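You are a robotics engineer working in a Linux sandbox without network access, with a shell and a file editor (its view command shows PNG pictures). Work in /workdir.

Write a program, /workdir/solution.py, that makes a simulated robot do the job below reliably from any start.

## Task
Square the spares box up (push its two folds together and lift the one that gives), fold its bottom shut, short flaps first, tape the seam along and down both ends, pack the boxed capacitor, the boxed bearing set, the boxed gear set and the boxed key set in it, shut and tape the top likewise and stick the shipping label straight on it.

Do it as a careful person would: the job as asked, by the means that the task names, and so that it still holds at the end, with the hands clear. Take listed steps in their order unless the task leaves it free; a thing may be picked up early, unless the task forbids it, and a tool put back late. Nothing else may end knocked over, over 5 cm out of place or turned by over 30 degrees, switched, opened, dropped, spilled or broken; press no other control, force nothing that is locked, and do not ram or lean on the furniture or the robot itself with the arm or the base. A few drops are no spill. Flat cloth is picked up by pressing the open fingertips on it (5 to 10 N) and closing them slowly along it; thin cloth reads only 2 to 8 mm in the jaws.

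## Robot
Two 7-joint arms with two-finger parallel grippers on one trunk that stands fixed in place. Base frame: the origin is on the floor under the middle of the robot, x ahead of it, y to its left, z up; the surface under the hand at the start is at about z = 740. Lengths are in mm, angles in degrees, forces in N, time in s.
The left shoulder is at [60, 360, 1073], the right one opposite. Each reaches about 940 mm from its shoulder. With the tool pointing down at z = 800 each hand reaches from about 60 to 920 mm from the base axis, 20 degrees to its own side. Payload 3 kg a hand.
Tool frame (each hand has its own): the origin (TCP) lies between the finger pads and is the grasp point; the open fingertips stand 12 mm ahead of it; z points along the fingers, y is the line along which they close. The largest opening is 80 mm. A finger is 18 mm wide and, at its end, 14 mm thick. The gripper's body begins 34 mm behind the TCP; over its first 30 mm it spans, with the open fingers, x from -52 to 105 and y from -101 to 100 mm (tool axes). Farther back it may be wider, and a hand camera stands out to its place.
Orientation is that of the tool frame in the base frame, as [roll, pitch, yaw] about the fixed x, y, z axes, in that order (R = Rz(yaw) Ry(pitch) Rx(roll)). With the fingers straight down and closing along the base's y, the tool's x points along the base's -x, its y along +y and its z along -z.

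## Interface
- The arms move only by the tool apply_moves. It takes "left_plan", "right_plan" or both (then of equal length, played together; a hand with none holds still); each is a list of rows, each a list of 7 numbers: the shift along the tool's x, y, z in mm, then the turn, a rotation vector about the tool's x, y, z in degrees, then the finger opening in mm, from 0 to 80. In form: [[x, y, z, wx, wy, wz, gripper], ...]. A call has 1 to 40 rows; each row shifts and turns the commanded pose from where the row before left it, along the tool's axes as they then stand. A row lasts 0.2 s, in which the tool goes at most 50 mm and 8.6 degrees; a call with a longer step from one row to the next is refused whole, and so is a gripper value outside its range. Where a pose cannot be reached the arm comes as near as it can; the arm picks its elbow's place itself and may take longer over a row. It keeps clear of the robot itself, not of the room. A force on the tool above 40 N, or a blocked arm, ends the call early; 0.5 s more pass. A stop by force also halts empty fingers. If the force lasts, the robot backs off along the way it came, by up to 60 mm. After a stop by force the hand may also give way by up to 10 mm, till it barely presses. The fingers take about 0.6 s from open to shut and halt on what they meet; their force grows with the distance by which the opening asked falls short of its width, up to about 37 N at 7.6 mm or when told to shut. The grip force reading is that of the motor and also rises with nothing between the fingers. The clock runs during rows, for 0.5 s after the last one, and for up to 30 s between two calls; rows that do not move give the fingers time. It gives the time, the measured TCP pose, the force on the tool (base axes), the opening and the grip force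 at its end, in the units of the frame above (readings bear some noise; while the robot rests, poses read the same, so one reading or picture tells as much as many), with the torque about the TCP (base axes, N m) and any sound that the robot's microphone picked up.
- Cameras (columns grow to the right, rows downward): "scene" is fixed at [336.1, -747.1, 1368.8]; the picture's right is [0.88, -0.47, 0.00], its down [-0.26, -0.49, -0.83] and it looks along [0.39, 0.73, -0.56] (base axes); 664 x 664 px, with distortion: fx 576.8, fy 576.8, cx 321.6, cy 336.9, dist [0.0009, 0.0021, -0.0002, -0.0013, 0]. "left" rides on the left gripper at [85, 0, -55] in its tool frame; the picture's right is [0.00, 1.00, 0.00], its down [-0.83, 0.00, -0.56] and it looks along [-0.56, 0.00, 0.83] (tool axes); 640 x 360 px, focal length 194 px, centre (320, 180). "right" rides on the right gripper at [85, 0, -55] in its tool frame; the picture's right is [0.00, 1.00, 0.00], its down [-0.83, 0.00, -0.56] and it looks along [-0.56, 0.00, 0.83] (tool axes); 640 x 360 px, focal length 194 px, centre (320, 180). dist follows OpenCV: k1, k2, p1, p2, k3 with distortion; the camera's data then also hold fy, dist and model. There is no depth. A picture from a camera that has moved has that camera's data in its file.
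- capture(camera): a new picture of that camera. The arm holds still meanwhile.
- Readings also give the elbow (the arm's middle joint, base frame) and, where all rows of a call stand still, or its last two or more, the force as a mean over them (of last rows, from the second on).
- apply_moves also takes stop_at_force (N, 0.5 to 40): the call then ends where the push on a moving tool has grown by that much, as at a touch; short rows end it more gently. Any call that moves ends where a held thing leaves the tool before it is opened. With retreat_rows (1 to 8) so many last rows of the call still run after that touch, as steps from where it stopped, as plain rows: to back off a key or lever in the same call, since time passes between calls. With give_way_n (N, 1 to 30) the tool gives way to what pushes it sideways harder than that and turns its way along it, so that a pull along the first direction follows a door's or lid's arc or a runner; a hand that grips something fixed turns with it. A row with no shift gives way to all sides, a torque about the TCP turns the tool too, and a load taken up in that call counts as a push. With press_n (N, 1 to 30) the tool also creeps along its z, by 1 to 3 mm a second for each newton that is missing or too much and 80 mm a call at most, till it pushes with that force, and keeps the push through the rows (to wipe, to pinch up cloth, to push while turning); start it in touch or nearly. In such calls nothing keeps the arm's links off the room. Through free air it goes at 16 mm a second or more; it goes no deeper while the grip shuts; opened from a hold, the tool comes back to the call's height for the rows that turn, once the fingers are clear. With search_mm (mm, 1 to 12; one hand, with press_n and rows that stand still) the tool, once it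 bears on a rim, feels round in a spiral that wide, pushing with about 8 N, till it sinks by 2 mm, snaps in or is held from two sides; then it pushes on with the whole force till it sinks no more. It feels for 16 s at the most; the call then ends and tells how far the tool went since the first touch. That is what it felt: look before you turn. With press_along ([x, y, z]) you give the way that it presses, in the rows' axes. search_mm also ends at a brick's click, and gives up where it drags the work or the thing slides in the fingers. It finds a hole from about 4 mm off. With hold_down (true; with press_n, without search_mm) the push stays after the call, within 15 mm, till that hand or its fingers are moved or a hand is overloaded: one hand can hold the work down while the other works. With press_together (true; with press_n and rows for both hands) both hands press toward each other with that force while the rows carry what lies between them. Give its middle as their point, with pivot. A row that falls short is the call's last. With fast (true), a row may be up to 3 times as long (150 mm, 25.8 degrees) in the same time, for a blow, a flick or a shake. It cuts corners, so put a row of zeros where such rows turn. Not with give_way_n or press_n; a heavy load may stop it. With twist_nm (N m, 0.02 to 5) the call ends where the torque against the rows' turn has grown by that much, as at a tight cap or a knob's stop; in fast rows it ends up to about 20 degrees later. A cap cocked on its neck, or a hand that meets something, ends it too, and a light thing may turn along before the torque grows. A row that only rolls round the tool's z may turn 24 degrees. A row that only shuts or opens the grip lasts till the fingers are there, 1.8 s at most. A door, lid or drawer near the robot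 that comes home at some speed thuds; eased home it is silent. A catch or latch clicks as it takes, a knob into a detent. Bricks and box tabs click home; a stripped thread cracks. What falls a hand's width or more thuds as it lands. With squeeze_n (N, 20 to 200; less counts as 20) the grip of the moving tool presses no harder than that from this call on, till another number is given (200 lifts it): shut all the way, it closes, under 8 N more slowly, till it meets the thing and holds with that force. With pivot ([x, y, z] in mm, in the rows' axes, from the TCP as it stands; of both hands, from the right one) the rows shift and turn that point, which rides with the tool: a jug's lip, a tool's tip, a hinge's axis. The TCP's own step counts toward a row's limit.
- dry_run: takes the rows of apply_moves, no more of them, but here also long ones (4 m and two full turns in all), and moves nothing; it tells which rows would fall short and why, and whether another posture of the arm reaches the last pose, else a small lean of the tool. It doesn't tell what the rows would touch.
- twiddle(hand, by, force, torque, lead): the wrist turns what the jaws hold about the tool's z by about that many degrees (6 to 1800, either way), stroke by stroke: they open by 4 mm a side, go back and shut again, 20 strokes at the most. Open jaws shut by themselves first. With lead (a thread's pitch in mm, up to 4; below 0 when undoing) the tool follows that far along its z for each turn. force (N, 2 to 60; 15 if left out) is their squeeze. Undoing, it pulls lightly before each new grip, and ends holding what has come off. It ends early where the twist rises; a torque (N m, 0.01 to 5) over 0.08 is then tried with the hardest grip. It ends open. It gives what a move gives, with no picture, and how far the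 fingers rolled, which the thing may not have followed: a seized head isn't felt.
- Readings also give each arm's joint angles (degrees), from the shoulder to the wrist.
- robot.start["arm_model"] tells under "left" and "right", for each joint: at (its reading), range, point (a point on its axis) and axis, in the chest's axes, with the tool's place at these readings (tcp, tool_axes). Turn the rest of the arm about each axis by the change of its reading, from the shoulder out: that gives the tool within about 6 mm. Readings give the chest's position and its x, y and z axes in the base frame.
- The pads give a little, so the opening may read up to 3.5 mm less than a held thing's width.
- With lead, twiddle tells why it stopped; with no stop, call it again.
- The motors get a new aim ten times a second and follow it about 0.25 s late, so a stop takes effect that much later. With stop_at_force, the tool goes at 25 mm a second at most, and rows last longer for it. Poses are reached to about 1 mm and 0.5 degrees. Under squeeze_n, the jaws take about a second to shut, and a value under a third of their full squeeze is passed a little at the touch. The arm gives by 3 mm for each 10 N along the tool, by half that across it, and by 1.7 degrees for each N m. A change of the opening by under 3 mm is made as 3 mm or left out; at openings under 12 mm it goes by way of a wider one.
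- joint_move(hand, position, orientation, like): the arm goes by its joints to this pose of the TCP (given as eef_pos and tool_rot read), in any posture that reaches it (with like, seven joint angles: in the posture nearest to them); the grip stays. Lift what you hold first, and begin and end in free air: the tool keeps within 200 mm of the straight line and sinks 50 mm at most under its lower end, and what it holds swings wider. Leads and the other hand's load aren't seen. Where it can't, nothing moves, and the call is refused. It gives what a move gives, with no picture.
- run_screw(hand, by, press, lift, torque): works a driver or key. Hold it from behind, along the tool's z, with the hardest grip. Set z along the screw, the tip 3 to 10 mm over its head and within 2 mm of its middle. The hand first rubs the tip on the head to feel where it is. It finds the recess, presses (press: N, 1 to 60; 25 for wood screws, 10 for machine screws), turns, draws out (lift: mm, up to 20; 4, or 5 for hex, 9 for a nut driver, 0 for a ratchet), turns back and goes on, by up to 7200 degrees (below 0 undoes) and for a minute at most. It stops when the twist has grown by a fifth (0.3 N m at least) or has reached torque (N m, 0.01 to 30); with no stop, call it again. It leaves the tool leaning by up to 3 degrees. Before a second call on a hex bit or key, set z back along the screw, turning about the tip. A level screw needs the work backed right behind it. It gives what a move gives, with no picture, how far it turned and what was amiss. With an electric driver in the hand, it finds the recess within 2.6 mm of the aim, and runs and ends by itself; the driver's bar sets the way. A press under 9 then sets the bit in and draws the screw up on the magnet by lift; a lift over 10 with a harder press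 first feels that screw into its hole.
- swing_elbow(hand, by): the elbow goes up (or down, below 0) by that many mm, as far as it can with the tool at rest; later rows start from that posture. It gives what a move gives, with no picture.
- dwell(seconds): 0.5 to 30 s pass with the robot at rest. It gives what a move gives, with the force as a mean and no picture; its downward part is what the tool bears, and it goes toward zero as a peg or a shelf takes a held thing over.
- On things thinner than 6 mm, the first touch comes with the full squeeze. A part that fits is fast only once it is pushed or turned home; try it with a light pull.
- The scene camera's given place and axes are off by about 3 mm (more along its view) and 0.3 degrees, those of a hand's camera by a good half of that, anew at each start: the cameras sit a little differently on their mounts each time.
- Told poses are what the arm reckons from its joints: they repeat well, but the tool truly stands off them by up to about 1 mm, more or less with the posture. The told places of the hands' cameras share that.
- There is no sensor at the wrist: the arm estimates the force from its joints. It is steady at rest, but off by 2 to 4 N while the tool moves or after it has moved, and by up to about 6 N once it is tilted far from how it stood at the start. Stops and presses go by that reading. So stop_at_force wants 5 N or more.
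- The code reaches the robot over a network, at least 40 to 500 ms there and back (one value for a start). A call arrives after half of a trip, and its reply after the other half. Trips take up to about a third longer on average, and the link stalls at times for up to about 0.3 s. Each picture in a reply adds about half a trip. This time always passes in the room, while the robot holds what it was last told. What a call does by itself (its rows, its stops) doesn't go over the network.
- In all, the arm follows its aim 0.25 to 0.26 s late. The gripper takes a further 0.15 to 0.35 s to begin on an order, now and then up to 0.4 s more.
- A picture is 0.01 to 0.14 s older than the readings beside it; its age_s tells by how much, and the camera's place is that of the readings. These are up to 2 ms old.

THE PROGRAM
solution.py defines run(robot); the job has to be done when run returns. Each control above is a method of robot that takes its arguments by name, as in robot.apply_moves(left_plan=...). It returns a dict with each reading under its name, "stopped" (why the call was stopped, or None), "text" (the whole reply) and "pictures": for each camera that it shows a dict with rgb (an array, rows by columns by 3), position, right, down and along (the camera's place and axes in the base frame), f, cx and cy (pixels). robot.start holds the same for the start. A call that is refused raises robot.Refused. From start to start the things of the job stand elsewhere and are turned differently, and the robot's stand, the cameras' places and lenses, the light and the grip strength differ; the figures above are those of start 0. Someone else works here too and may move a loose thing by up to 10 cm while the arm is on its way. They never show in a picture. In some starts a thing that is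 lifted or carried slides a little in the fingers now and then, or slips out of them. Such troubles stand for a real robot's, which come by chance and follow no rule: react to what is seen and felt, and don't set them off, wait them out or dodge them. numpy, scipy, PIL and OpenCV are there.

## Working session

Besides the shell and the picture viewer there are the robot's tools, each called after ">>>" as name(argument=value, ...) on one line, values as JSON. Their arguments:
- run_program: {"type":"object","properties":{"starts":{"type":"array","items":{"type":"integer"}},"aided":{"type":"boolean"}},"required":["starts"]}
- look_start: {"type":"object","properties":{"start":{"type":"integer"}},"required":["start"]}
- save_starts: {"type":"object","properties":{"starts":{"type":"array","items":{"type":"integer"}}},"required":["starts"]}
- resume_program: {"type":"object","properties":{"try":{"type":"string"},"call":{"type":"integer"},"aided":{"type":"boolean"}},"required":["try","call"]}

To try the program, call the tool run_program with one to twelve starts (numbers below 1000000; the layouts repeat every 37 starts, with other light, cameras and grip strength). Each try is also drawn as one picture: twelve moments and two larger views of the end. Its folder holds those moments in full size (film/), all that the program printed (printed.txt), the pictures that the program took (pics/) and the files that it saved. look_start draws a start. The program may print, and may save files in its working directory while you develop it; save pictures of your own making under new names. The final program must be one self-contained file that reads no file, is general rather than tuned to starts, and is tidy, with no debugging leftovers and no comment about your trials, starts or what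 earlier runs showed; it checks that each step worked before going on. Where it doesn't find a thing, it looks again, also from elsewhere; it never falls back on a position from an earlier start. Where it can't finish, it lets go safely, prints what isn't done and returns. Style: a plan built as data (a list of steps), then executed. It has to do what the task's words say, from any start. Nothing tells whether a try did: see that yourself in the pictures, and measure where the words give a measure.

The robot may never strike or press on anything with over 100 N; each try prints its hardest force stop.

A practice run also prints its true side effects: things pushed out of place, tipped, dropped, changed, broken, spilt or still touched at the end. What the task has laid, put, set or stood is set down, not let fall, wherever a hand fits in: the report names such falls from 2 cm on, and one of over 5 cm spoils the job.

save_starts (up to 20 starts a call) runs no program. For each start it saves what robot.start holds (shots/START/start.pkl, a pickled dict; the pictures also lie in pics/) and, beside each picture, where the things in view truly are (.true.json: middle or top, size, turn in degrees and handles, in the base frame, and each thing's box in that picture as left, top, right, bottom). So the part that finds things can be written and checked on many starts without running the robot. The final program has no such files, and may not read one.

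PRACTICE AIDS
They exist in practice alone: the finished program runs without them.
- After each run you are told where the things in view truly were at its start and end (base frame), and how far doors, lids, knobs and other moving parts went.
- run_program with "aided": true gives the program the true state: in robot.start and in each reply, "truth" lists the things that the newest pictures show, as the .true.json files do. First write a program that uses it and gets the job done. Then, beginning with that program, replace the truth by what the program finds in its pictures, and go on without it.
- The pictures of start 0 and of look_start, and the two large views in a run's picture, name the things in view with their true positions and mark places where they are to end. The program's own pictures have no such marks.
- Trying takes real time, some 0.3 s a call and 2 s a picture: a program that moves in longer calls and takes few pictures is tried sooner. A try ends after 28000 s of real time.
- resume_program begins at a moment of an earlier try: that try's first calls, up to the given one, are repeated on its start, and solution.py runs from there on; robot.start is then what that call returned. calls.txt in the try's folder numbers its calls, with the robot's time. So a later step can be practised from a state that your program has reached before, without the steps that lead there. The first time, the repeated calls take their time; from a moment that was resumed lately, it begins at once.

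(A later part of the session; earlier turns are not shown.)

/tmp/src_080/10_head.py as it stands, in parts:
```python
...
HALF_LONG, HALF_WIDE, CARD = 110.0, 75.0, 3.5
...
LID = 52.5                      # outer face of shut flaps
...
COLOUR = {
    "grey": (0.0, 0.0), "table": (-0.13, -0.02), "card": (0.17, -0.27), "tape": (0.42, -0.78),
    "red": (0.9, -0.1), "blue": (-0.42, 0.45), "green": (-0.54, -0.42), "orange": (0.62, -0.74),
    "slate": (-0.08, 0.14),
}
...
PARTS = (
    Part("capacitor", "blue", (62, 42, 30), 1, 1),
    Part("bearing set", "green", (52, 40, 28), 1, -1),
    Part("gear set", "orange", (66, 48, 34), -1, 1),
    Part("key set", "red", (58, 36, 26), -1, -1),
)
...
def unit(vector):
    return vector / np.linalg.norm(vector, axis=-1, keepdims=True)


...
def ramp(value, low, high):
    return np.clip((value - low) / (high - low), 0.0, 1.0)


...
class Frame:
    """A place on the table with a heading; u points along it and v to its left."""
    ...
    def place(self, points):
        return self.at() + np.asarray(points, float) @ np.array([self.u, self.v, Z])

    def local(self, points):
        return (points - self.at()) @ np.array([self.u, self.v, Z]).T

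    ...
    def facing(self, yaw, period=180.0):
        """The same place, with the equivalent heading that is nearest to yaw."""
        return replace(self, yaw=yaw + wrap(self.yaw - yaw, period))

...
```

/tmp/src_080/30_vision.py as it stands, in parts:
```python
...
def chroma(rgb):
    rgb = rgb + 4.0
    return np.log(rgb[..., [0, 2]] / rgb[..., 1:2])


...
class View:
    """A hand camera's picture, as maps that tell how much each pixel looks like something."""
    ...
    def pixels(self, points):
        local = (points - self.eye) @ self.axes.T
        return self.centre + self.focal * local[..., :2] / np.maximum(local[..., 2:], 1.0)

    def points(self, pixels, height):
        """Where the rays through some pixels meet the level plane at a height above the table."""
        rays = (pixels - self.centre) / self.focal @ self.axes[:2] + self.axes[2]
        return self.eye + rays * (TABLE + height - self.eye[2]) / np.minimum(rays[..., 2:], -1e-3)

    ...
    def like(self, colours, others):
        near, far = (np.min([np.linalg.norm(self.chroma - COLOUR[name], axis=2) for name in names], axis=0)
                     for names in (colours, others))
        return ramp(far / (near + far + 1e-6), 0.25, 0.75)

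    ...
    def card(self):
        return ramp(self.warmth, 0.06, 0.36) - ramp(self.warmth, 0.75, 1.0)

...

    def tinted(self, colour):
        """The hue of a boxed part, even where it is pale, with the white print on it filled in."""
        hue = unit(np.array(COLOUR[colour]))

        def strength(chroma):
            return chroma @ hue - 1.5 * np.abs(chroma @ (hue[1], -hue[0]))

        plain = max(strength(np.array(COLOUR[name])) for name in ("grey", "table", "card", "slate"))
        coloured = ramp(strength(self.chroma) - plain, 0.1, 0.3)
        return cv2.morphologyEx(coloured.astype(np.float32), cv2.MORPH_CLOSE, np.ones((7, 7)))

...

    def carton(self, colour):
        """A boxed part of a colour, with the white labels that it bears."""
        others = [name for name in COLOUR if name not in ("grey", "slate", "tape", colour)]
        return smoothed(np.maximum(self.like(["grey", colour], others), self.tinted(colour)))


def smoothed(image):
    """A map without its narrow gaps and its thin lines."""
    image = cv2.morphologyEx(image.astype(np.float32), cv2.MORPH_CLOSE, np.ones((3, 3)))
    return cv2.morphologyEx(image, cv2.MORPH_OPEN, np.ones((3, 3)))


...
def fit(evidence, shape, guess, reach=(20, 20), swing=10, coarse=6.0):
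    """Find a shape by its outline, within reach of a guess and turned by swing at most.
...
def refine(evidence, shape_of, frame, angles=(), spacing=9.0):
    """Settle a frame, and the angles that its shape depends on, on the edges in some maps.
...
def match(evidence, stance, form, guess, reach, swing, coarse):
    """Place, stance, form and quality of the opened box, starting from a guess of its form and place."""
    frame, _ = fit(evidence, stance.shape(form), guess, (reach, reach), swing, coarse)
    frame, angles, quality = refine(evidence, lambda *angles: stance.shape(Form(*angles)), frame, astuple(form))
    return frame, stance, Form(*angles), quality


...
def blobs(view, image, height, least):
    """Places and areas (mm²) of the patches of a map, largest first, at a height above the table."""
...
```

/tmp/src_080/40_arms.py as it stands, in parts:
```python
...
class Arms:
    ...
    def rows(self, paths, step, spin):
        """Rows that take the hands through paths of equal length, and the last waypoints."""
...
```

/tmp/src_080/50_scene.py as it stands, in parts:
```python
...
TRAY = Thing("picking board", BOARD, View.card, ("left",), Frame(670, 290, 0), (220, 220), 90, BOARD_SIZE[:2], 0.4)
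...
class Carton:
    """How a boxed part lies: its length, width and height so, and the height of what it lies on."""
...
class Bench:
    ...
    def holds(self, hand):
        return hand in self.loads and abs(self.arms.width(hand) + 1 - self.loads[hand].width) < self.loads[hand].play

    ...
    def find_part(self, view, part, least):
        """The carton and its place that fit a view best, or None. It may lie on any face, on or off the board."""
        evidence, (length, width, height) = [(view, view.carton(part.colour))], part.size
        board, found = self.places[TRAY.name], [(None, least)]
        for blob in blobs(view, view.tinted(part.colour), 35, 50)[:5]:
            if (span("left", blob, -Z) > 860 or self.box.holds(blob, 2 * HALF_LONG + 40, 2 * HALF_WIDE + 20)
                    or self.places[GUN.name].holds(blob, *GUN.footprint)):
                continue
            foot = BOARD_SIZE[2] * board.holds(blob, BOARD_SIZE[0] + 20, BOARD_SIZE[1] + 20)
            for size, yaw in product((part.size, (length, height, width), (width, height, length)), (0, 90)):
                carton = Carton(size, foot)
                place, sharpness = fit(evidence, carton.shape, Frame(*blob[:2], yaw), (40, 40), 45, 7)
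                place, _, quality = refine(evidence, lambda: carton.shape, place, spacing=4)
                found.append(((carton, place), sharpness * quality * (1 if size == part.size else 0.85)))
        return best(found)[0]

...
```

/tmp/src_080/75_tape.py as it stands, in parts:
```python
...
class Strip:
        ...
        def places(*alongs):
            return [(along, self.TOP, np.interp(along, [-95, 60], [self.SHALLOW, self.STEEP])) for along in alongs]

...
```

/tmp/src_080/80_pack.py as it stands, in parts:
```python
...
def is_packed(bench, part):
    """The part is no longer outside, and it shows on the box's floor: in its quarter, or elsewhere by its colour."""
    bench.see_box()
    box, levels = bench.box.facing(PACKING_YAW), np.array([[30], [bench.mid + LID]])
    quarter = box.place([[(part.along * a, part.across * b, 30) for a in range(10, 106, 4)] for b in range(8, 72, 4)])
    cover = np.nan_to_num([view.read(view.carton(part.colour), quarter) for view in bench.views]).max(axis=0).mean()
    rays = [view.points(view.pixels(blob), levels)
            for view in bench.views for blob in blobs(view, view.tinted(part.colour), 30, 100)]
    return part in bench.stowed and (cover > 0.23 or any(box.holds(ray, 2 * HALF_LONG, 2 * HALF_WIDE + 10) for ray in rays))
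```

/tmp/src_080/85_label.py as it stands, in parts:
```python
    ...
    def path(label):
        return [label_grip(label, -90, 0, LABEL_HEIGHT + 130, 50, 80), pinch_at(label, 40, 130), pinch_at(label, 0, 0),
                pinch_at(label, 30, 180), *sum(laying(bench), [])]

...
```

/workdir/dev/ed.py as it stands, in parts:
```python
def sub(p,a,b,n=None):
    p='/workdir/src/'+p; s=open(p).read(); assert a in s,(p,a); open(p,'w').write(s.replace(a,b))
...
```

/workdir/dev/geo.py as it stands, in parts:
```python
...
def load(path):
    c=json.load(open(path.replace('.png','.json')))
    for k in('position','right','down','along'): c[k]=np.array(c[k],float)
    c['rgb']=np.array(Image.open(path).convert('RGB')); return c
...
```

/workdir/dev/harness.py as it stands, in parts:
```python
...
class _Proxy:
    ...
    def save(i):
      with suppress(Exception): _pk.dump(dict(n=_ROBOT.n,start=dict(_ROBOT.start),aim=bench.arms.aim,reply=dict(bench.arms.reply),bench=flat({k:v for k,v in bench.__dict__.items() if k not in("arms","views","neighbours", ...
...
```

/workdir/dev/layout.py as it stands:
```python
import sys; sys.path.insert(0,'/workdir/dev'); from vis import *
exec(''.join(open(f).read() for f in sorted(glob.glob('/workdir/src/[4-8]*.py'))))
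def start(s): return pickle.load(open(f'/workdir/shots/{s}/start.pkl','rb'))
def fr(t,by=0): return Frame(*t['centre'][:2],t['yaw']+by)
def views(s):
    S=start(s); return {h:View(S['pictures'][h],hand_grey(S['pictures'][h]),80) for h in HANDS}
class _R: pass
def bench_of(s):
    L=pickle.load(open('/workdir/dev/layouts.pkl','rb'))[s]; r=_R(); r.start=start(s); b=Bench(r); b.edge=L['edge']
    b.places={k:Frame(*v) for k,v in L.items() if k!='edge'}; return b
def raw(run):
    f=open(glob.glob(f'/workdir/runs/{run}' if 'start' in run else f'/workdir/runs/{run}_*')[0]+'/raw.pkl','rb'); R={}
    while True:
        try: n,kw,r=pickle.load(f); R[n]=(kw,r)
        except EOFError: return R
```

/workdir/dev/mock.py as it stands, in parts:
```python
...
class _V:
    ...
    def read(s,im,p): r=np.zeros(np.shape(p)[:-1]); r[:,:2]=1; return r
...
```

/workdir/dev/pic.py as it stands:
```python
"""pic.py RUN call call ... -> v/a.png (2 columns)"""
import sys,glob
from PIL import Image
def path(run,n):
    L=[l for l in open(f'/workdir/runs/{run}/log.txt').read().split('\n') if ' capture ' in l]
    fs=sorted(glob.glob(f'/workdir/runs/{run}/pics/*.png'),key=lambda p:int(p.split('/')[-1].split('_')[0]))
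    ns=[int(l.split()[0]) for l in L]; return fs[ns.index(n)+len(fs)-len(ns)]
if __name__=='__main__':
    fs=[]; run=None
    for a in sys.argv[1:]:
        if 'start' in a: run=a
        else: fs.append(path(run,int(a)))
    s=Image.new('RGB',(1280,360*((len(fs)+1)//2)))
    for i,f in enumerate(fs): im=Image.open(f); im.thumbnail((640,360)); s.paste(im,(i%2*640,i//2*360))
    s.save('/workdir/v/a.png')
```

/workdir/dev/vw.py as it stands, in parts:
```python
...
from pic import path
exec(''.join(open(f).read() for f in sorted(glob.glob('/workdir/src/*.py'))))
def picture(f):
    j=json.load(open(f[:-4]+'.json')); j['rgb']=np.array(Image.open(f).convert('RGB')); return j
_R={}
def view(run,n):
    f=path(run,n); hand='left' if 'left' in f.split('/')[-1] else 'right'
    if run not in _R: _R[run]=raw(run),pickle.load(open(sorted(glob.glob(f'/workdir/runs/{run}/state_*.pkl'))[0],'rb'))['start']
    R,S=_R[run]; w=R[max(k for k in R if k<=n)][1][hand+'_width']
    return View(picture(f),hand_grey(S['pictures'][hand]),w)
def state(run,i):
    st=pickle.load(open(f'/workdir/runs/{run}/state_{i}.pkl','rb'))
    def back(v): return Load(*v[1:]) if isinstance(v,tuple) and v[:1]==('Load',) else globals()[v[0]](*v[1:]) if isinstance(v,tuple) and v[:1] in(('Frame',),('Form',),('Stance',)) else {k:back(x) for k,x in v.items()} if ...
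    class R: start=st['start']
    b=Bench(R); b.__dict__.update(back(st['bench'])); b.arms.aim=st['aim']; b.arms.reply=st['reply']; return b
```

View /workdir/v/a.png

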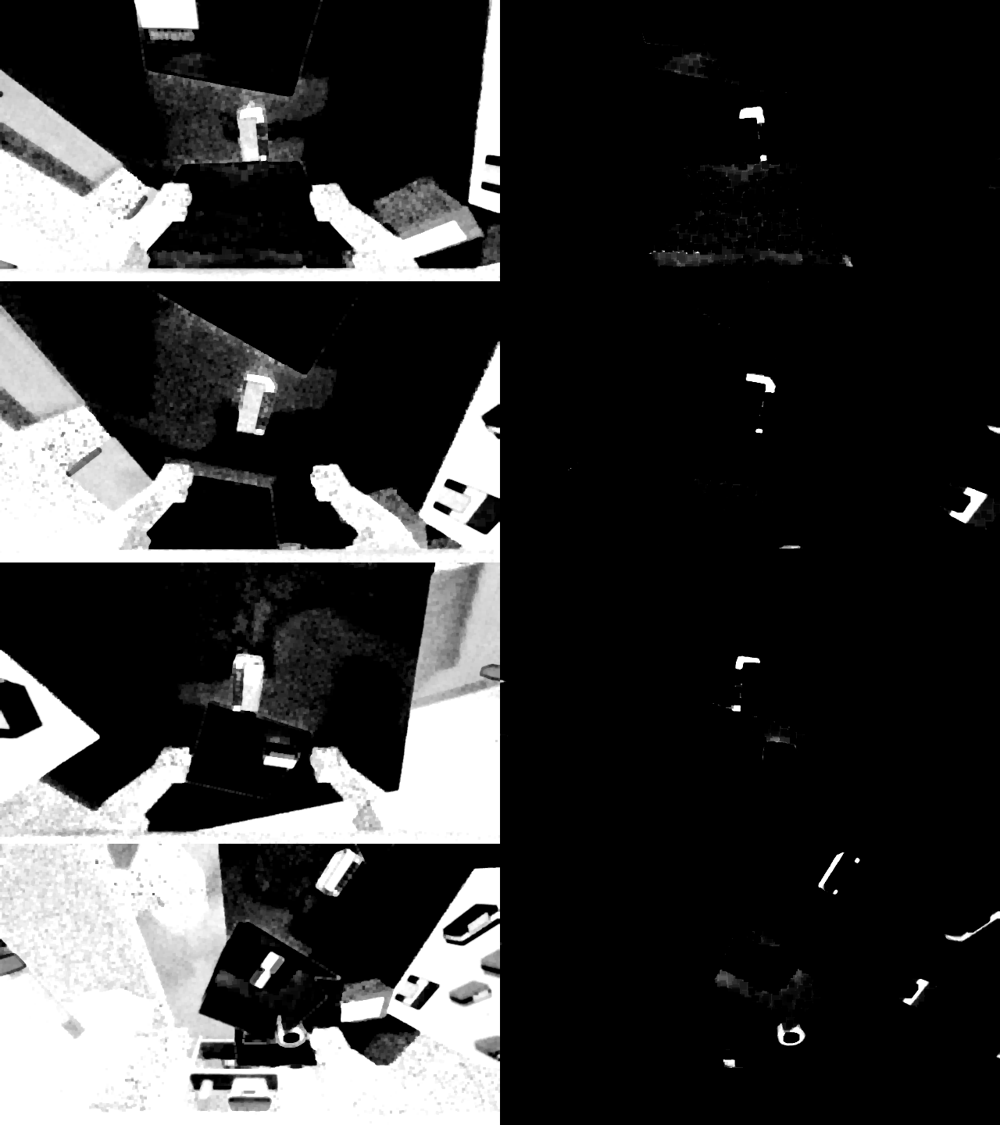

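```bash
cd /workdir && cat > /tmp/a.py <<'E'
exec(open('/workdir/dev/vw.py').read())
run='080_start46'
def m(n,x0,y0,x1,y1):
    v=view(run,n); c=v.chroma[y0:y1,x0:x1].reshape(-1,2); return np.round(np.median(c,0),2),np.round(c.std(0),2),round(float(np.exp(np.median(v.light[y0:y1,x0:x1]))))
print('band',m(263,333,152,340,195),m(296,300,135,309,180),m(292,338,138,346,180))
print('end',m(263,312,141,330,148),m(296,305,121,328,126))
print('side',m(259,150,105,175,112))
print('board',m(263,250,40,380,90),m(259,300,160,360,200),m(259,340,150,360,165))
print('wall',m(303,296,178,308,188),m(303,250,168,262,176),m(302,280,175,295,190),m(302,365,175,380,195),m(263,260,230,380,300))
print('roll',m(303,200,12,225,18))
E
python3 /tmp/a.py; ls dev; grep -n "packed\|cover" dev/*.py | cut -c1-160 | head
```

```text
band (array([ 0.2, -0.2], dtype=float32), array([0.1, 0.2], dtype=float32), 105) (array([ 0.2, -0.2], dtype=float32), array([0.1, 0.1], dtype=float32), 132) (array([ 0.2, -0.1], dtype=float32), array([0.2, 0.2], dtype=float32), 102)
end (array([ 0.6, -0.7], dtype=float32), array([0. , 0.1], dtype=float32), 54) (array([ 0.5, -0.6], dtype=float32), array([0. , 0.1], dtype=float32), 58)
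side (array([ 0.6, -0.7], dtype=float32), array([0.1, 0.1], dtype=float32), 72)
board (array([ 0.2, -0.3], dtype=float32), array([0.1, 0.1], dtype=float32), 139) (array([ 0.2, -0.3], dtype=float32), array([0., 0.], dtype=float32), 164) (array([ 0.2, -0.3], dtype=float32), array([0., 0.], dtype=float32), 101)
wall (array([ 0.3, -0.4], dtype=float32), array([0.1, 0.1], dtype=float32), 37) (array([ 0.3, -0.5], dtype=float32), array([0., 0.], dtype=float32), 36) (array([ 0.2, -0.3], dtype=float32), array([0., 0.], dtype=float32), 81) (array([ 0.2, -0.3], dtype=float32), array([0., 0.], dtype=float32), 78) (array([ 0.2, -0.4], dtype=float32), array([0., 0.], dtype=float32), 67)
roll (array([ 0.4, -0.7], dtype=float32), array([0. , 0.1], dtype=float32), 120)
__pycache__
build.sh
data.py
dy.pkl
ed.py
ends.py
ev.sh
far.py
geo.py
gunexp.py
guns.py
harness.py
kin.py
layout.py
layouts.pkl
lib.py
log.sh
mlabel.py
mock.py
pic.py
room.py
shelf.py
show.py
spots.py
sync.py
tl.sh
tr.py
trace.py
vis.py
vw.py
wall.py
x.py
```

```bash
cd /workdir && cat > dev/packed.py <<'E'
exec(open('/workdir/dev/vw.py').read())
import re,os
def data():
    for d in sorted(sum([glob.glob(f'/workdir/runs/{r}_*') for r in ('066','067','069','075','080')],[])):
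        run=d.split('/')[-1]; caps=[int(l.split()[0]) for l in open(d+'/log.txt') if ' capture ' in l]
        for i in range(12,17):
            if not os.path.exists(f'{d}/state_{i}.pkl'): continue
            n=pickle.load(open(f'{d}/state_{i}.pkl','rb'))['n']; ns=[c for c in caps if c<=n][-2:]
            inside=set(range(i-12))-({2} if run=='080_start46' else set())
            yield run,i,ns,inside
if __name__=='__main__':
    out=[]
    for run,i,ns,inside in data():
        try: b=state(run,i)
        except Exception as e: continue
        V=[view(run,n) for n in ns]
        for v in V: v.chroma=v.chroma.astype(np.float16); v.light=v.light.astype(np.float16); v.warmth=None; v.hidden=np.packbits(v.hidden)
        out.append((run,i,ns,inside,astuple(b.box),b.mid,[v.__dict__ for v in V]))
        _R.clear() if i==16 else None
    pickle.dump(out,open('/tmp/packed.pkl','wb')); print(len(out))
E
python3 dev/packed.py; cat > /tmp/a.py <<'E'
exec(open('/workdir/dev/vw.py').read())
D=pickle.load(open('/tmp/packed.pkl','rb'))
def mk(d):
    v=View.__new__(View); v.__dict__.update(d); v.chroma=v.chroma.astype(np.float32); v.light=v.light.astype(np.float32); v.hidden=np.unpackbits(v.hidden).reshape(360,640)>0; return v
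def peak(v,box,mid,hue,k):
    hue=unit(np.array(hue)); s=v.chroma@hue-k*np.abs(v.chroma@(hue[1],-hue[0]))
    s=cv2.blur(s.astype(np.float32),(3,3)); px=np.stack(np.indices(s.shape)[::-1],-1).astype(float)
    m=np.ones(s.shape,bool)
    for h in (30,mid+LID): m&=(np.abs(box.local(v.points(px,h))[...,:2])<(HALF_LONG,HALF_WIDE+5)).all(-1)
    x=np.sort(s[m&~v.hidden]); return x[-9] if len(x)>9 else 0
for hue,k in (((0.62,-0.74),1.5),((0.7,-0.62),1.5),((0.7,-0.62),2.5),((0.75,-0.55),2.0),((0.8,-0.45),2.0)):
    P,N=[],[]
    for run,i,ns,inside,box,mid,V in D:
        if i in (13,16): continue
        (P if 2 in inside else N).append(round(float(max(peak(mk(v),Frame(*box).facing(-30),mid,hue,k) for v in V)),2))
    print(hue,k,'neg',sorted(N)[-8:],'pos',sorted(P)[:14],np.median(P))
E
python3 /tmp/a.py
```

```text
Traceback (most recent call last):
  File "/workdir/dev/packed.py", line 13, in <module>
    for run,i,ns,inside in data():
                           ~~~~^^
  File "/workdir/dev/packed.py", line 8, in data
    n=pickle.load(open(f'{d}/state_{i}.pkl','rb'))['n']; ns=[c for c in caps if c<=n][-2:]
      ~~~~~~~~~~~^^^^^^^^^^^^^^^^^^^^^^^^^^^^^^^^^
EOFError: Ran out of input
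Traceback (most recent call last):
  File "/tmp/a.py", line 2, in <module>
    D=pickle.load(open('/tmp/packed.pkl','rb'))
                  ~~~~^^^^^^^^^^^^^^^^^^^^^^^^
FileNotFoundError: [Errno 2] No such file or directory: '/tmp/packed.pkl'
```

```bash
cd /workdir && sed -i "s|if not os.path.exists(f'{d}/state_{i}.pkl'): continue|if not os.path.exists(f'{d}/state_{i}.pkl') or os.path.getsize(f'{d}/state_{i}.pkl')<100: continue|" dev/packed.py && python3 dev/packed.py && python3 /tmp/a.py; df -h /tmp /workdir | tail -2
```

```text
/dev/vda        252G  7.4G   74G  10% /
/dev/vda        252G  7.4G   74G  10% /Traceback (most recent call last):
  File "/workdir/dev/packed.py", line 13, in <module>
    for run,i,ns,inside in data():
                           ~~~~^^
  File "/workdir/dev/packed.py", line 8, in data
    n=pickle.load(open(f'{d}/state_{i}.pkl','rb'))['n']; ns=[c for c in caps if c<=n][-2:]
      ~~~~~~~~~~~^^^^^^^^^^^^^^^^^^^^^^^^^^^^^^^^^
EOFError: Ran out of input
```

```bash
cd /workdir && python3 - <<'E'
s=open('dev/packed.py').read()
a=s.index("            if not os.path.exists"); b=s.index("            inside=")
s=s[:a]+"""            try: n=pickle.load(open(f'{d}/state_{i}.pkl','rb'))['n']
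            except Exception: continue
            ns=[c for c in caps if c<=n][-2:]
"""+s[b:]
open('dev/packed.py','w').write(s)
E
python3 dev/packed.py && python3 /tmp/a.py
```

```text
186
(0.62, -0.74) 1.5 neg [0.57, 0.57, 0.58, 0.58, 0.58, 0.6, 0.6, 0.64] pos [0.51, 0.84, 0.86, 0.89, 0.92, 0.93, 0.93, 0.99, 0.99, 1.0, 1.02, 1.03, 1.03, 1.03] 1.05
(0.7, -0.62) 1.5 neg [0.43, 0.43, 0.43, 0.43, 0.44, 0.45, 0.48, 0.48] pos [0.36, 0.75, 0.75, 0.75, 0.76, 0.77, 0.78, 0.78, 0.79, 0.79, 0.79, 0.8, 0.8, 0.81] 0.825
(0.7, -0.62) 2.5 neg [0.33, 0.33, 0.34, 0.34, 0.35, 0.36, 0.37, 0.38] pos [0.23, 0.59, 0.59, 0.61, 0.62, 0.64, 0.66, 0.68, 0.68, 0.68, 0.68, 0.68, 0.68, 0.69] 0.705
(0.75, -0.55) 2.0 neg [0.27, 0.27, 0.27, 0.27, 0.28, 0.29, 0.29, 0.31] pos [0.18, 0.47, 0.48, 0.52, 0.53, 0.54, 0.55, 0.56, 0.56, 0.57, 0.58, 0.58, 0.58, 0.58] 0.6
(0.8, -0.45) 2.0 neg [0.15, 0.15, 0.15, 0.16, 0.16, 0.16, 0.17, 0.17] pos [0.08, 0.27, 0.3, 0.34, 0.35, 0.35, 0.35, 0.36, 0.36, 0.37, 0.37, 0.37, 0.38, 0.38] 0.39
```

```bash
cd /workdir && PYTHONPATH=dev python3 - <<'E'
from ed import sub
sub('30_vision.py','''    def tinted(self, colour):
        """The hue of a boxed part, even where it is pale, with the white print on it filled in."""''','''    def tinted(self, colour, margin=0.1):
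        """The hue of a boxed part, where it stands out by a margin, with the white print on it filled in."""''')
sub('30_vision.py','ramp(strength(self.chroma) - plain, 0.1, 0.3)','ramp(strength(self.chroma) - plain - margin, 0, 0.2)')
sub('30_vision.py','''    def carton(self, colour):
        """A boxed part of a colour, with the white labels that it bears."""
        others = [name for name in COLOUR if name not in ("grey", "slate", "tape", colour)]
        return smoothed(np.maximum(self.like(["grey", colour], others), self.tinted(colour)))
''','''    def carton(self, colour, on_card=True):
        """A boxed part of a colour, with the white labels that it bears. Its print may look like card."""
        own = ["grey", colour] + ["card"] * (not on_card)
        others = [name for name in COLOUR if name not in (*own, "slate", "tape")]
        return smoothed(np.maximum(self.like(own, others), self.tinted(colour)))
''')
sub('50_scene.py','''        evidence, (length, width, height) = [(view, view.carton(part.colour))], part.size
        board, found = self.places[TRAY.name], [(None, least)]
''','''        (length, width, height), board, found = part.size, self.places[TRAY.name], [(None, least)]
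''')
sub('50_scene.py','''            for size, yaw in product((part.size,''','''            evidence = [(view, view.carton(part.colour, on_card=foot > 0))]
            for size, yaw in product((part.size,''')
sub('80_pack.py','view.tinted(part.colour), 30, 100)]','view.tinted(part.colour, 0.36), 30, 50)]')
E
cat > /tmp/a.py <<'E'
exec(open('/workdir/dev/vw.py').read())
D=pickle.load(open('/tmp/packed.pkl','rb'))
def mk(d):
    v=View.__new__(View); v.__dict__.update(d); v.chroma=v.chroma.astype(np.float32); v.light=v.light.astype(np.float32); v.hidden=np.unpackbits(v.hidden).reshape(360,640)>0; return v
from collections import Counter
C=Counter()
for run,i,ns,inside,box,mid,V in D:
    V=[mk(v) for v in V]; box=Frame(*box).facing(-30); levels=np.array([[30],[mid+LID]])
    for k,part in enumerate(PARTS):
        if not (k==i-12 or k==i-13): continue
        for m in (0.1,0.25,0.36):
            rays=[v.points(v.pixels(b),levels) for v in V for b in blobs(v,v.tinted(part.colour,m),30,50)]
            C[part.colour,k in inside,m]+=any(box.holds(r,2*HALF_LONG,2*HALF_WIDE+10) for r in rays)
        C[part.colour,k in inside,'n']+=1
for p in PARTS: print(p.colour,{t:[C[p.colour,t,m] for m in (0.1,0.25,0.36,'n')] for t in (False,True)})
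run='080_start46'; b=state(run,14); _best=best
def best(f):
    r=_best(f); print('   q',round(r[-1],2),end=' '); return r
for n in (259,263,267,270,274,292,294,296):
    if n==292: b.box=state(run,15).box
    f=b.find_part(view(run,n),PARTS[2],0.0); print(n,f and (f[0],np.round(astuple(f[1]))))
E
python3 /tmp/a.py
```

```text
blue {False: [0, 0, 0, 47], True: [35, 32, 15, 35]}
green {False: [0, 0, 0, 35], True: [35, 34, 25, 35]}
orange {False: [28, 1, 0, 36], True: [34, 33, 33, 34]}
red {False: [2, 0, 0, 35], True: [34, 34, 34, 34]}
   q 0.39 259 (Carton(size=(66, 48, 34), foot=0.0), array([688.,  48.,  67.]))
   q 0.31 263 (Carton(size=(48, 34, 66), foot=0.0), array([697.,  74.,  65.]))
   q 0.5 267 (Carton(size=(66, 48, 34), foot=0.0), array([687.,  52.,  64.]))
   q 0.31 270 (Carton(size=(48, 34, 66), foot=0.0), array([695.,  71.,  65.]))
   q 0.39 274 (Carton(size=(66, 48, 34), foot=0.0), array([696.,  55.,  68.]))
   q 0.36 292 (Carton(size=(48, 34, 66), foot=0.0), array([692.,  72.,  64.]))
   q 0.62 294 (Carton(size=(66, 48, 34), foot=0.0), array([690.,  55.,  64.]))
   q 0.5 296 (Carton(size=(48, 34, 66), foot=0.0), array([682.,  45.,  63.]))
```

```bash
cd /workdir && cat > /tmp/a.py <<'E'
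exec(open('/workdir/dev/vw.py').read())
run='080_start46'; part=PARTS[2]; length,width,height=part.size
for ns in ((263,),(259,263),(292,),(274,292),(296,),(294,296)):
    ev=[(v,v.carton('orange',False)) for v in [view(run,n) for n in ns]]; line=f'{ns}'
    for size in (part.size,(length,height,width),(width,height,length)):
        r=[]
        for yaw in (0,90):
            c=Carton(size,0); p,s=fit(ev,c.shape,Frame(690,60,yaw),(40,40),45,7); p,_,q=refine(ev,lambda:c.shape,p,spacing=4); r.append((s*q,s,q,p))
        sq,s,q,p=max(r,key=lambda x:x[0]); line+=f' | {s:.2f}*{q:.2f}={sq:.2f} {np.round(astuple(p)).astype(int)}'
    print(line)
E
python3 /tmp/a.py
```

```text
(263,) | 0.33*0.54=0.18 [686  60  66] | 0.43*0.62=0.27 [692  63  68] | 0.50*0.72=0.36 [695  71  65]
(259, 263) | 0.40*0.48=0.19 [688  54  61] | 0.50*0.52=0.26 [685  58  56] | 0.40*0.48=0.19 [691  67  58]
(292,) | 0.49*0.64=0.31 [687  48  67] | 0.53*0.59=0.32 [688  60  62] | 0.58*0.74=0.43 [692  72  64]
(274, 292) | 0.47*0.56=0.26 [691  56  66] | 0.54*0.61=0.33 [686  59  66] | 0.46*0.62=0.29 [690  69  64]
(296,) | 0.39*0.49=0.19 [684  57  61] | 0.55*0.61=0.34 [687  52  59] | 0.73*0.80=0.58 [681  45  63]
(294, 296) | 0.55*0.64=0.35 [689  55  65] | 0.63*0.65=0.41 [684  54  66] | 0.63*0.71=0.45 [681  45  64]
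```

```bash
cd /workdir && cat > /tmp/a.py <<'E'
exec(open('/workdir/dev/vw.py').read())
run='080_start46'; rows=[]
for n in (263,292,296):
    v=view(run,n); im=picture(path(run,n))['rgb']; m=np.dstack([v.carton('orange',False)*255]*3).astype(np.uint8)
    c=v.pixels(np.array([687,56,764.])).astype(int); tiles=[]
    for a in (im,m):
        t=cv2.resize(a[c[1]-60:c[1]+60,c[0]-60:c[0]+60],None,fx=3,fy=3)
        for poly in Carton((66,34,48),0).shape:
            cv2.polylines(t,[np.round((v.pixels(Frame(687,56,64).place(poly))-c+60.5)*3).astype(np.int32)],True,(255,0,255),1)
        tiles.append(t)
    rows.append(np.vstack(tiles))
Image.fromarray(np.hstack(rows)).save('/workdir/v/a.png')
E
python3 /tmp/a.py
```

```text
(no output)
```

View /workdir/v/a.png

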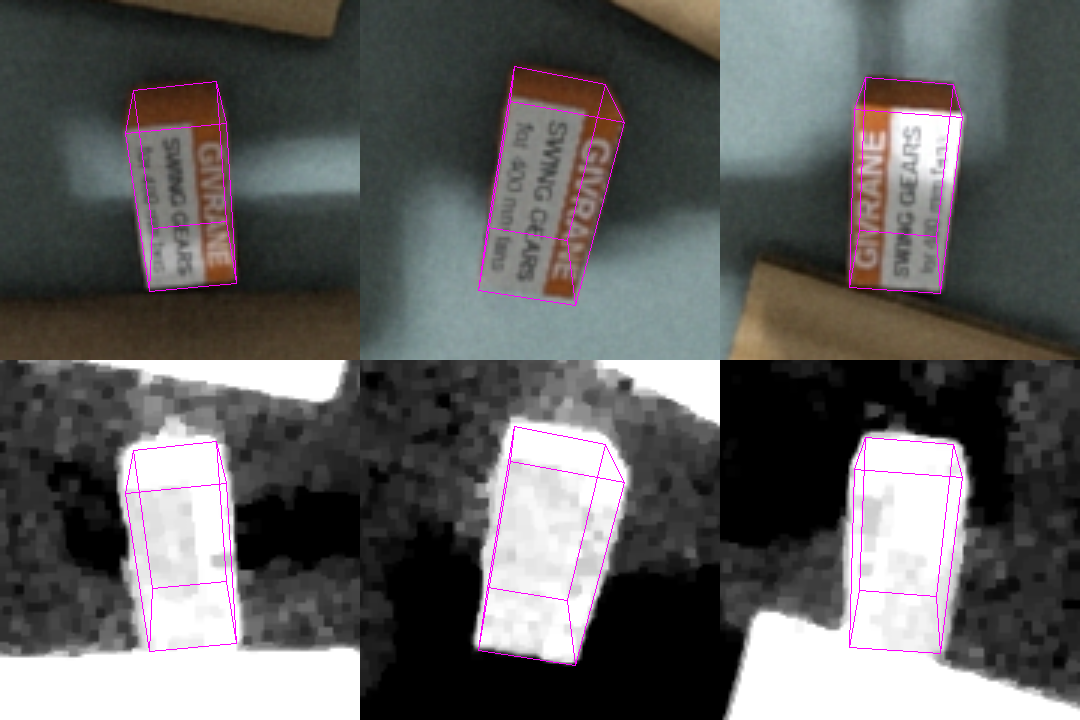

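```bash
cd /workdir && PYTHONPATH=dev python3 - <<'E'
from ed import sub
sub('30_vision.py','''        """A boxed part of a colour, with the white labels that it bears. Its print may look like card."""
        own = ["grey", colour] + ["card"] * (not on_card)
        others = [name for name in COLOUR if name not in (*own, "slate", "tape")]
        return smoothed(np.maximum(self.like(own, others), self.tinted(colour)))
''','''        """A boxed part of a colour, with its white labels. Its print may look like card, and it glares on the bare table."""
        own = ["grey", colour] + ["card"] * (not on_card)
        others = [name for name in COLOUR if name not in (*own, "slate", "tape")]
        image = smoothed(np.maximum(self.like(own, others), self.tinted(colour)))
        return image if on_card else cv2.erode(image, cv2.getStructuringElement(cv2.MORPH_ELLIPSE, (5, 5)))
''')
sub('80_pack.py','view.tinted(part.colour, 0.36), 30, 50)]','view.tinted(part.colour, 0.3), 30, 50)]')
E
cat > dev/strays.py <<'E'
exec(open('/workdir/dev/vw.py').read())
import re
_best=best
def best(f):
    global Q
    r=_best(f); Q=r[-1]; return r
for d in sorted(glob.glob('/workdir/runs/0[5-9]*')):
    run=d.split('/')[-1]
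    try: log=open(d+'/log.txt').read()
    except Exception: continue
    for sec in re.split(r'\n== ',log)[1:]:
        m=re.match(r'(\d+) pack the (.*)',sec)
        if not m or 'left the tool' not in sec: continue
        i=int(m[1]); part=[p for p in PARTS if p.name==m[2].strip()][0]
        try: b=state(run,i)
        except Exception: continue
        if not isinstance(b.box,Frame): continue
        for n in re.findall(r'\n(\d+) t\S+ capture \S*see_part',sec.split('left the tool',1)[1])[:6]:
            if run=='080_start46' and int(n)>290: b.box=state(run,15).box
            f=b.find_part(view(run,int(n)),part,0.0); print(run,n,part.colour,f and (round(Q,2),f[0].size,f[0].foot,np.round(astuple(f[1]))))
E
python3 dev/strays.py | sed 's/np.float64//; s/array//'
```

```text
057_start15 208 blue ((0.4), (62, 42, 30), 0.0, ([625., 205.,  31.]))
057_start15 212 blue ((0.57), (62, 42, 30), 0.0, ([625., 206.,  29.]))
057_start15 226 blue ((0.31), (62, 42, 30), 0.0, ([626., 204.,  28.]))
057_start15 230 blue ((0.45), (62, 42, 30), 0.0, ([625., 205.,  30.]))
057_start4 285 red ((0.22), (58, 36, 26), 0.0, ([577., 134., -36.]))
057_start4 287 red ((0.15), (58, 26, 36), 0.0, ([557., 133.,  65.]))
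057_start4 289 red ((0.25), (58, 36, 26), 0.0, ([577., 133., -37.]))
057_start4 291 red ((0.14), (58, 36, 26), 0.0, ([518., 123., -33.]))
057_start4 293 red ((0.2), (58, 26, 36), 0.0, ([580., 144., -13.]))
057_start4 295 red ((0.23), (58, 36, 26), 0.0, ([574., 136., -34.]))
066_start0 285 red ((0.46), (58, 36, 26), 0.0, ([650., 132., -41.]))
066_start0 287 red ((0.62), (58, 36, 26), 0.0, ([647., 135., -38.]))
066_start0 289 red ((0.55), (58, 36, 26), 0.0, ([648., 131., -42.]))
066_start0 291 red ((0.6), (58, 36, 26), 0.0, ([647., 135., 141.]))
066_start0 293 red ((0.52), (58, 36, 26), 0.0, ([649., 133., 137.]))
066_start0 311 red ((0.38), (58, 36, 26), 0.0, ([647., 133., 139.]))
067_start11 235 green ((0.8), (52, 40, 28), 12.0, ([827., 299.,  85.]))
067_start11 237 green ((0.83), (52, 40, 28), 12.0, ([825., 298.,  84.]))
067_start11 246 green ((0.76), (52, 40, 28), 12.0, ([828., 300.,  85.]))
067_start11 248 green ((0.82), (52, 40, 28), 12.0, ([826., 299.,  84.]))
067_start12 210 blue ((0.93), (62, 42, 30), 12.0, ([806., 401.,  46.]))
067_start12 212 blue ((0.93), (62, 42, 30), 12.0, ([807., 400.,  45.]))
067_start12 221 blue ((0.92), (62, 42, 30), 12.0, ([812., 425.,  46.]))
067_start12 223 blue ((0.88), (62, 42, 30), 12.0, ([813., 424.,  45.]))
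067_start9 274 red ((0.83), (58, 36, 26), 12.0, ([714., 188., -29.]))
067_start9 276 red ((0.88), (58, 36, 26), 12.0, ([713., 190., -29.]))
067_start9 285 red ((0.92), (58, 36, 26), 12.0, ([679., 209., 151.]))
067_start9 287 red ((0.89), (58, 36, 26), 12.0, ([677., 210., -29.]))
075_start67 263 orange ((0.18), (66, 48, 34), 0.0, ([653., 203.,  52.]))
075_start67 267 orange ((0.76), (66, 48, 34), 12.0, ([652., 207.,  63.]))
075_start67 276 orange ((0.92), (66, 48, 34), 12.0, ([593., 299.,  63.]))
075_start67 278 orange ((0.9), (66, 48, 34), 12.0, ([591., 298.,  63.]))
080_start46 259 orange ((0.53), (66, 34, 48), 0.0, ([685.,  55.,  62.]))
080_start46 263 orange ((0.4), (66, 34, 48), 0.0, ([689.,  59.,  65.]))
080_start46 267 orange ((0.62), (66, 34, 48), 0.0, ([684.,  55.,  63.]))
080_start46 270 orange ((0.39), (66, 34, 48), 0.0, ([689.,  59.,  65.]))
080_start46 274 orange ((0.54), (66, 48, 34), 0.0, ([690.,  50.,  65.]))
080_start46 292 orange ((0.5), (66, 34, 48), 0.0, ([688.,  59.,  65.]))
```

```bash
cd /workdir && sed -i "s|glob.glob('/workdir/src/\*.py')|glob.glob(__import__('os').environ.get('SRC','/workdir/src')+'/*.py')|" dev/vw.py && SRC=/tmp/src_080 python3 dev/strays.py | sed 's/np.float64//; s/array//' | grep "057\|066\|263"; python3 dev/pic.py 057_start4 285 289 057_start15 226 075_start67 263
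```

```text
057_start15 208 blue ((0.69), (62, 42, 30), 0.0, ([623., 208.,  32.]))
057_start15 212 blue ((0.68), (62, 42, 30), 0.0, ([625., 207.,  28.]))
057_start15 226 blue ((0.64), (62, 42, 30), 0.0, ([623., 208.,  30.]))
057_start15 230 blue ((0.87), (62, 42, 30), 0.0, ([626., 207.,  29.]))
057_start4 285 red ((0.52), (58, 36, 26), 0.0, ([577., 135., -33.]))
057_start4 287 red ((0.09), (58, 36, 26), 0.0, ([570., 133., -45.]))
057_start4 289 red ((0.57), (58, 36, 26), 0.0, ([576., 136., -32.]))
057_start4 291 red ((0.12), (36, 26, 58), 0.0, ([556., 144.,  41.]))
057_start4 293 red ((0.22), (58, 36, 26), 0.0, ([570., 133., -43.]))
057_start4 295 red ((0.31), (36, 26, 58), 0.0, ([560., 146.,  52.]))
066_start0 285 red ((0.45), (36, 26, 58), 0.0, ([637., 145.,  62.]))
066_start0 287 red ((0.35), (58, 36, 26), 0.0, ([646., 138., -36.]))
066_start0 289 red ((0.37), (36, 26, 58), 0.0, ([633., 146.,  63.]))
066_start0 291 red ((0.33), (58, 36, 26), 0.0, ([645., 137., -36.]))
066_start0 293 red ((0.65), (58, 36, 26), 0.0, ([649., 130., 138.]))
066_start0 311 red ((0.3), (36, 26, 58), 0.0, ([634., 146.,  45.]))
075_start67 263 orange ((0.42), (66, 34, 48), 0.0, ([648., 209.,  50.]))
080_start46 263 orange ((0.25), (66, 34, 48), 0.0, ([688.,  64.,  58.]))
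```

View /workdir/v/a.png

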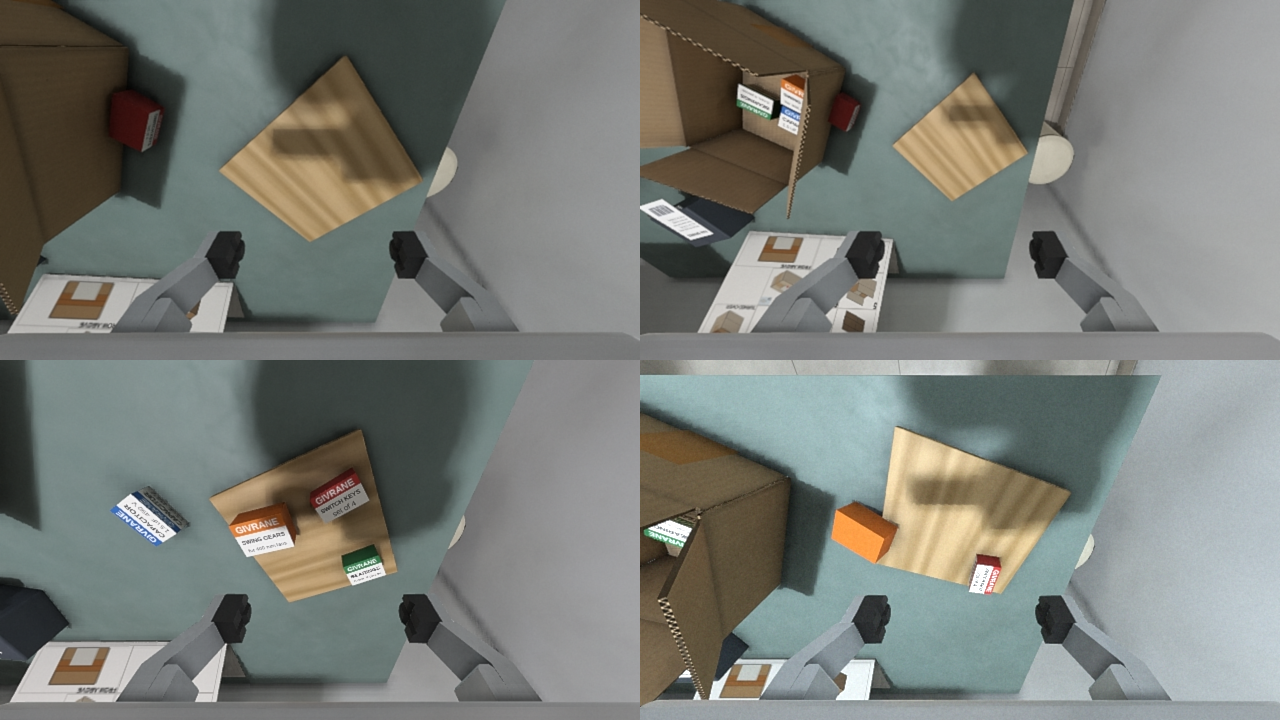

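```bash
cd /workdir && PYTHONPATH=dev python3 - <<'E'
from ed import sub
sub('50_scene.py','''            evidence = [(view, view.carton(part.colour, on_card=foot > 0))]
            for size, yaw in product((part.size, (length, height, width), (width, height, length)), (0, 90)):
                carton = Carton(size, foot)
''','''            images = [view.carton(part.colour, by_card) for by_card in {True, foot > 0}]
            for image, size, yaw in product(images, (part.size, (length, height, width), (width, height, length)), (0, 90)):
                carton, evidence = Carton(size, foot), [(view, image)]
''')
sub('30_vision.py','''    def carton(self, colour, on_card=True):
        """A boxed part of a colour, with its white labels. Its print may look like card, and it glares on the bare table."""
        own = ["grey", colour] + ["card"] * (not on_card)
''','''    def carton(self, colour, by_card=True):
        """A boxed part of a colour, with its white labels.

        Away from card and wood, print that looks like these counts too, and the glare on the dark table is taken off.
        """
        own = ["grey", colour] + ["card"] * (not by_card)
''')
sub('30_vision.py','return image if on_card else','return image if by_card else')
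E
python3 dev/strays.py | sed 's/np.float64//; s/array//' | grep "057\|066\|263\|080"; grep -v "^      fit" runs/080_start50/log.txt | sed -n 8,30p | cut -c1-230
```

```text
057_start15 208 blue ((0.69), (62, 42, 30), 0.0, ([623., 208.,  32.]))
057_start15 212 blue ((0.68), (62, 42, 30), 0.0, ([625., 207.,  28.]))
057_start15 226 blue ((0.64), (62, 42, 30), 0.0, ([623., 208.,  30.]))
057_start15 230 blue ((0.87), (62, 42, 30), 0.0, ([626., 207.,  29.]))
057_start4 285 red ((0.52), (58, 36, 26), 0.0, ([577., 135., -33.]))
057_start4 287 red ((0.15), (58, 26, 36), 0.0, ([557., 133.,  65.]))
057_start4 289 red ((0.57), (58, 36, 26), 0.0, ([576., 136., -32.]))
057_start4 291 red ((0.14), (58, 36, 26), 0.0, ([518., 123., -33.]))
057_start4 293 red ((0.22), (58, 36, 26), 0.0, ([570., 133., -43.]))
057_start4 295 red ((0.31), (36, 26, 58), 0.0, ([560., 146.,  52.]))
066_start0 285 red ((0.46), (58, 36, 26), 0.0, ([650., 132., -41.]))
066_start0 287 red ((0.62), (58, 36, 26), 0.0, ([647., 135., -38.]))
066_start0 289 red ((0.55), (58, 36, 26), 0.0, ([648., 131., -42.]))
066_start0 291 red ((0.6), (58, 36, 26), 0.0, ([647., 135., 141.]))
066_start0 293 red ((0.65), (58, 36, 26), 0.0, ([649., 130., 138.]))
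066_start0 311 red ((0.38), (58, 36, 26), 0.0, ([647., 133., 139.]))
075_start67 263 orange ((0.42), (66, 34, 48), 0.0, ([648., 209.,  50.]))
080_start46 259 orange ((0.53), (66, 34, 48), 0.0, ([685.,  55.,  62.]))
080_start46 263 orange ((0.4), (66, 34, 48), 0.0, ([689.,  59.,  65.]))
080_start46 267 orange ((0.62), (66, 34, 48), 0.0, ([684.,  55.,  63.]))
080_start46 270 orange ((0.39), (66, 34, 48), 0.0, ([689.,  59.,  65.]))
080_start46 274 orange ((0.54), (66, 48, 34), 0.0, ([690.,  50.,  65.]))
080_start46 292 orange ((0.5), (66, 34, 48), 0.0, ([688.,  59.,  65.]))
6 t8.6 capture look:687<peer:814<views_of:932 right
7 t11.8 apply_moves cross:772<travel:794<travel_both:805 | l [481.4 -96.2 842.2] F[-0.8 -0.9 -0.7] w40.1 | r [ 481.6 -295.8  842.2] F[-0.3 -0.8 -0.5] w40.1
8 t13.1 apply_moves drag_flat_box:1135<place_flat_box:1149<open_box:1178 | l [480.5 -96.1 773. ] F[-2.  -0.6  0.1] w40.1 | r [ 482.2 -295.9  771.7] F[-1.2  0.4 -1.4] w40.1
9 t14.7 apply_moves drag_flat_box:1136<place_flat_box:1149<open_box:1178 | l [481.1 -95.  763.2] F[-2.1  0.3 10.3] w40.1 | r [ 482.  -296.3  764.2] F[-7.4 -1.9 19.4] w39.8
10 t16.1 apply_moves drag_flat_box:1138<place_flat_box:1149<open_box:1178 | l [485.3 -66.9 763.4] F[-0.1 -4.1  8.2] w40.1 | r [ 486.9 -267.5  764.3] F[-2.7 -9.2 17.2] w39.8
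11 t17.1 apply_moves drag_flat_box:1139<place_flat_box:1149<open_box:1178 | l [484.5 -64.7 782.2] F[-1.3 -0.7 -1. ] w40.1 | r [ 484.6 -265.1  781.6] F[ 0.3 -0.9 -1.8] w40.1
12 t20.1 apply_moves cross:772<travel:794<peer:813 | l [ 504.5  -39.2 1060.2] F[-1.1 -1.1  0.3] w79.9 | r [ 504.4 -290.7 1059.5] F[-1.1  1.4 -0.1] w79.9
13 t20.1 capture look:687<peer:814<views_of:932 left
14 t20.1 capture look:687<peer:814<views_of:932 right
15 t23.5 apply_moves cross:772<travel:794<travel_both:805 | l [530.5  38.8 843.4] F[-1.2  0.9 -0.1] w0.0 | r [ 532.2 -371.2  842.8] F[-0.5  0.  -0.9] w0.0
16 t24.7 apply_moves open_box:1186<outcome:2018<attempt:2029 | l [531.3  38.1 771.4] F[ 0.3 -0.3 -1. ] w0.0 | r [ 530.9 -371.   771.3] F[-2.8  1.1  0.3] w0.0
17 t26.3 apply_moves open_box:1187<outcome:2018<attempt:2029 | l [530.5  38.2 754.1] F[ 1.1 -0.2  0.3] w0.0 | r [ 531.9 -370.9  754.2] F[-2.   0.1 -0.7] w0.0
18 t28.5 apply_moves follow:1182<open_box:1189<outcome:2018 | l [531.7  27.1 754.1] F[-0.9 15.3  5.2] w0.0 | r [ 531.8 -359.1  754.2] F[ -1.9 -18.2  -0.2] w0.0
19 t32.7 apply_moves follow:1182<open_box:1190<outcome:2018 | l [532.5  19.4 812.9] F[ 1.1 16.5  1.9] w0.0 | r [ 531.  -359.8  754.8] F[ -1.9 -18.3  -1.7] w0.0
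20 t39.6 apply_moves follow:1182<open_box:1191<outcome:2018 | l [530.8 -22.3 898.8] F[-1.6  3.9  0.8] w9.2 | r [ 531.8 -232.8  905.9] F[-1.9 -1.7  3.1] w0.0 STOP stopped in row 31 (left hand): the force on the tool passed its limi
      >> stopped in row 31 (left hand): the force on the tool passed its limit at 40 N (the readings are from after the stop); the commanded pose is now the measured one
21 t41.9 apply_moves grip:739<get_clear:2004<outcome:2023 | l [530.7 -22.  900.1] F[-1.   2.9 -1.6] w43.9 | r [ 531.3 -233.3  906.1] F[-2.1 -2.5  2.9] w0.0
22 t44.1 apply_moves grip:739<get_clear:2004<outcome:2023 | l [530.2 -22.7 899.6] F[-1.8  1.8 -3. ] w44.2 | r [ 532.9 -233.7  909. ] F[-0.2 -1.9  5.9] w43.2
23 t45.2 apply_moves get_clear:2008<outcome:2023<attempt:2029 | l [530.7  -6.8 923.5] F[ 1.4  0.6 -4.3] w44.2 | r [ 531.5 -233.4  905.9] F[-3.1 -3.8 -0.2] w43.9
24 t46.6 apply_moves rise:756<get_clear:2009<outcome:2023 | l [ 531.2   -7.  1059.8] F[ 1.6 -0.8 -2.9] w44.2 | r [ 531.6 -233.4  905.8] F[-0.6  0.4 -0.7] w43.5
25 t47.6 apply_moves get_clear:2008<outcome:2023<attempt:2029 | l [ 531.1   -7.2 1059.8] F[ 1.6 -1.  -3.1] w44.2 | r [ 531.2 -239.2  933.8] F[-1.3 -0.5 -0.1] w43.5
26 t48.8 apply_moves rise:756<get_clear:2009<outcome:2023 | l [ 530.8   -7.3 1059.9] F[ 1.1 -1.1 -3.2] w44.2 | r [ 530.6 -239.1 1059.3] F[-0.3  0.5 -0.6] w43.5
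27 t50.8 apply_moves cross:772<travel:794<peer:813 | l [ 506.1  -42.3 1109.6] F[-1.9 -0.7 -0.7] w79.9 | r [ 505.  -292.2 1108.8] F[-0.8  1.2 -0.5] w79.6
```

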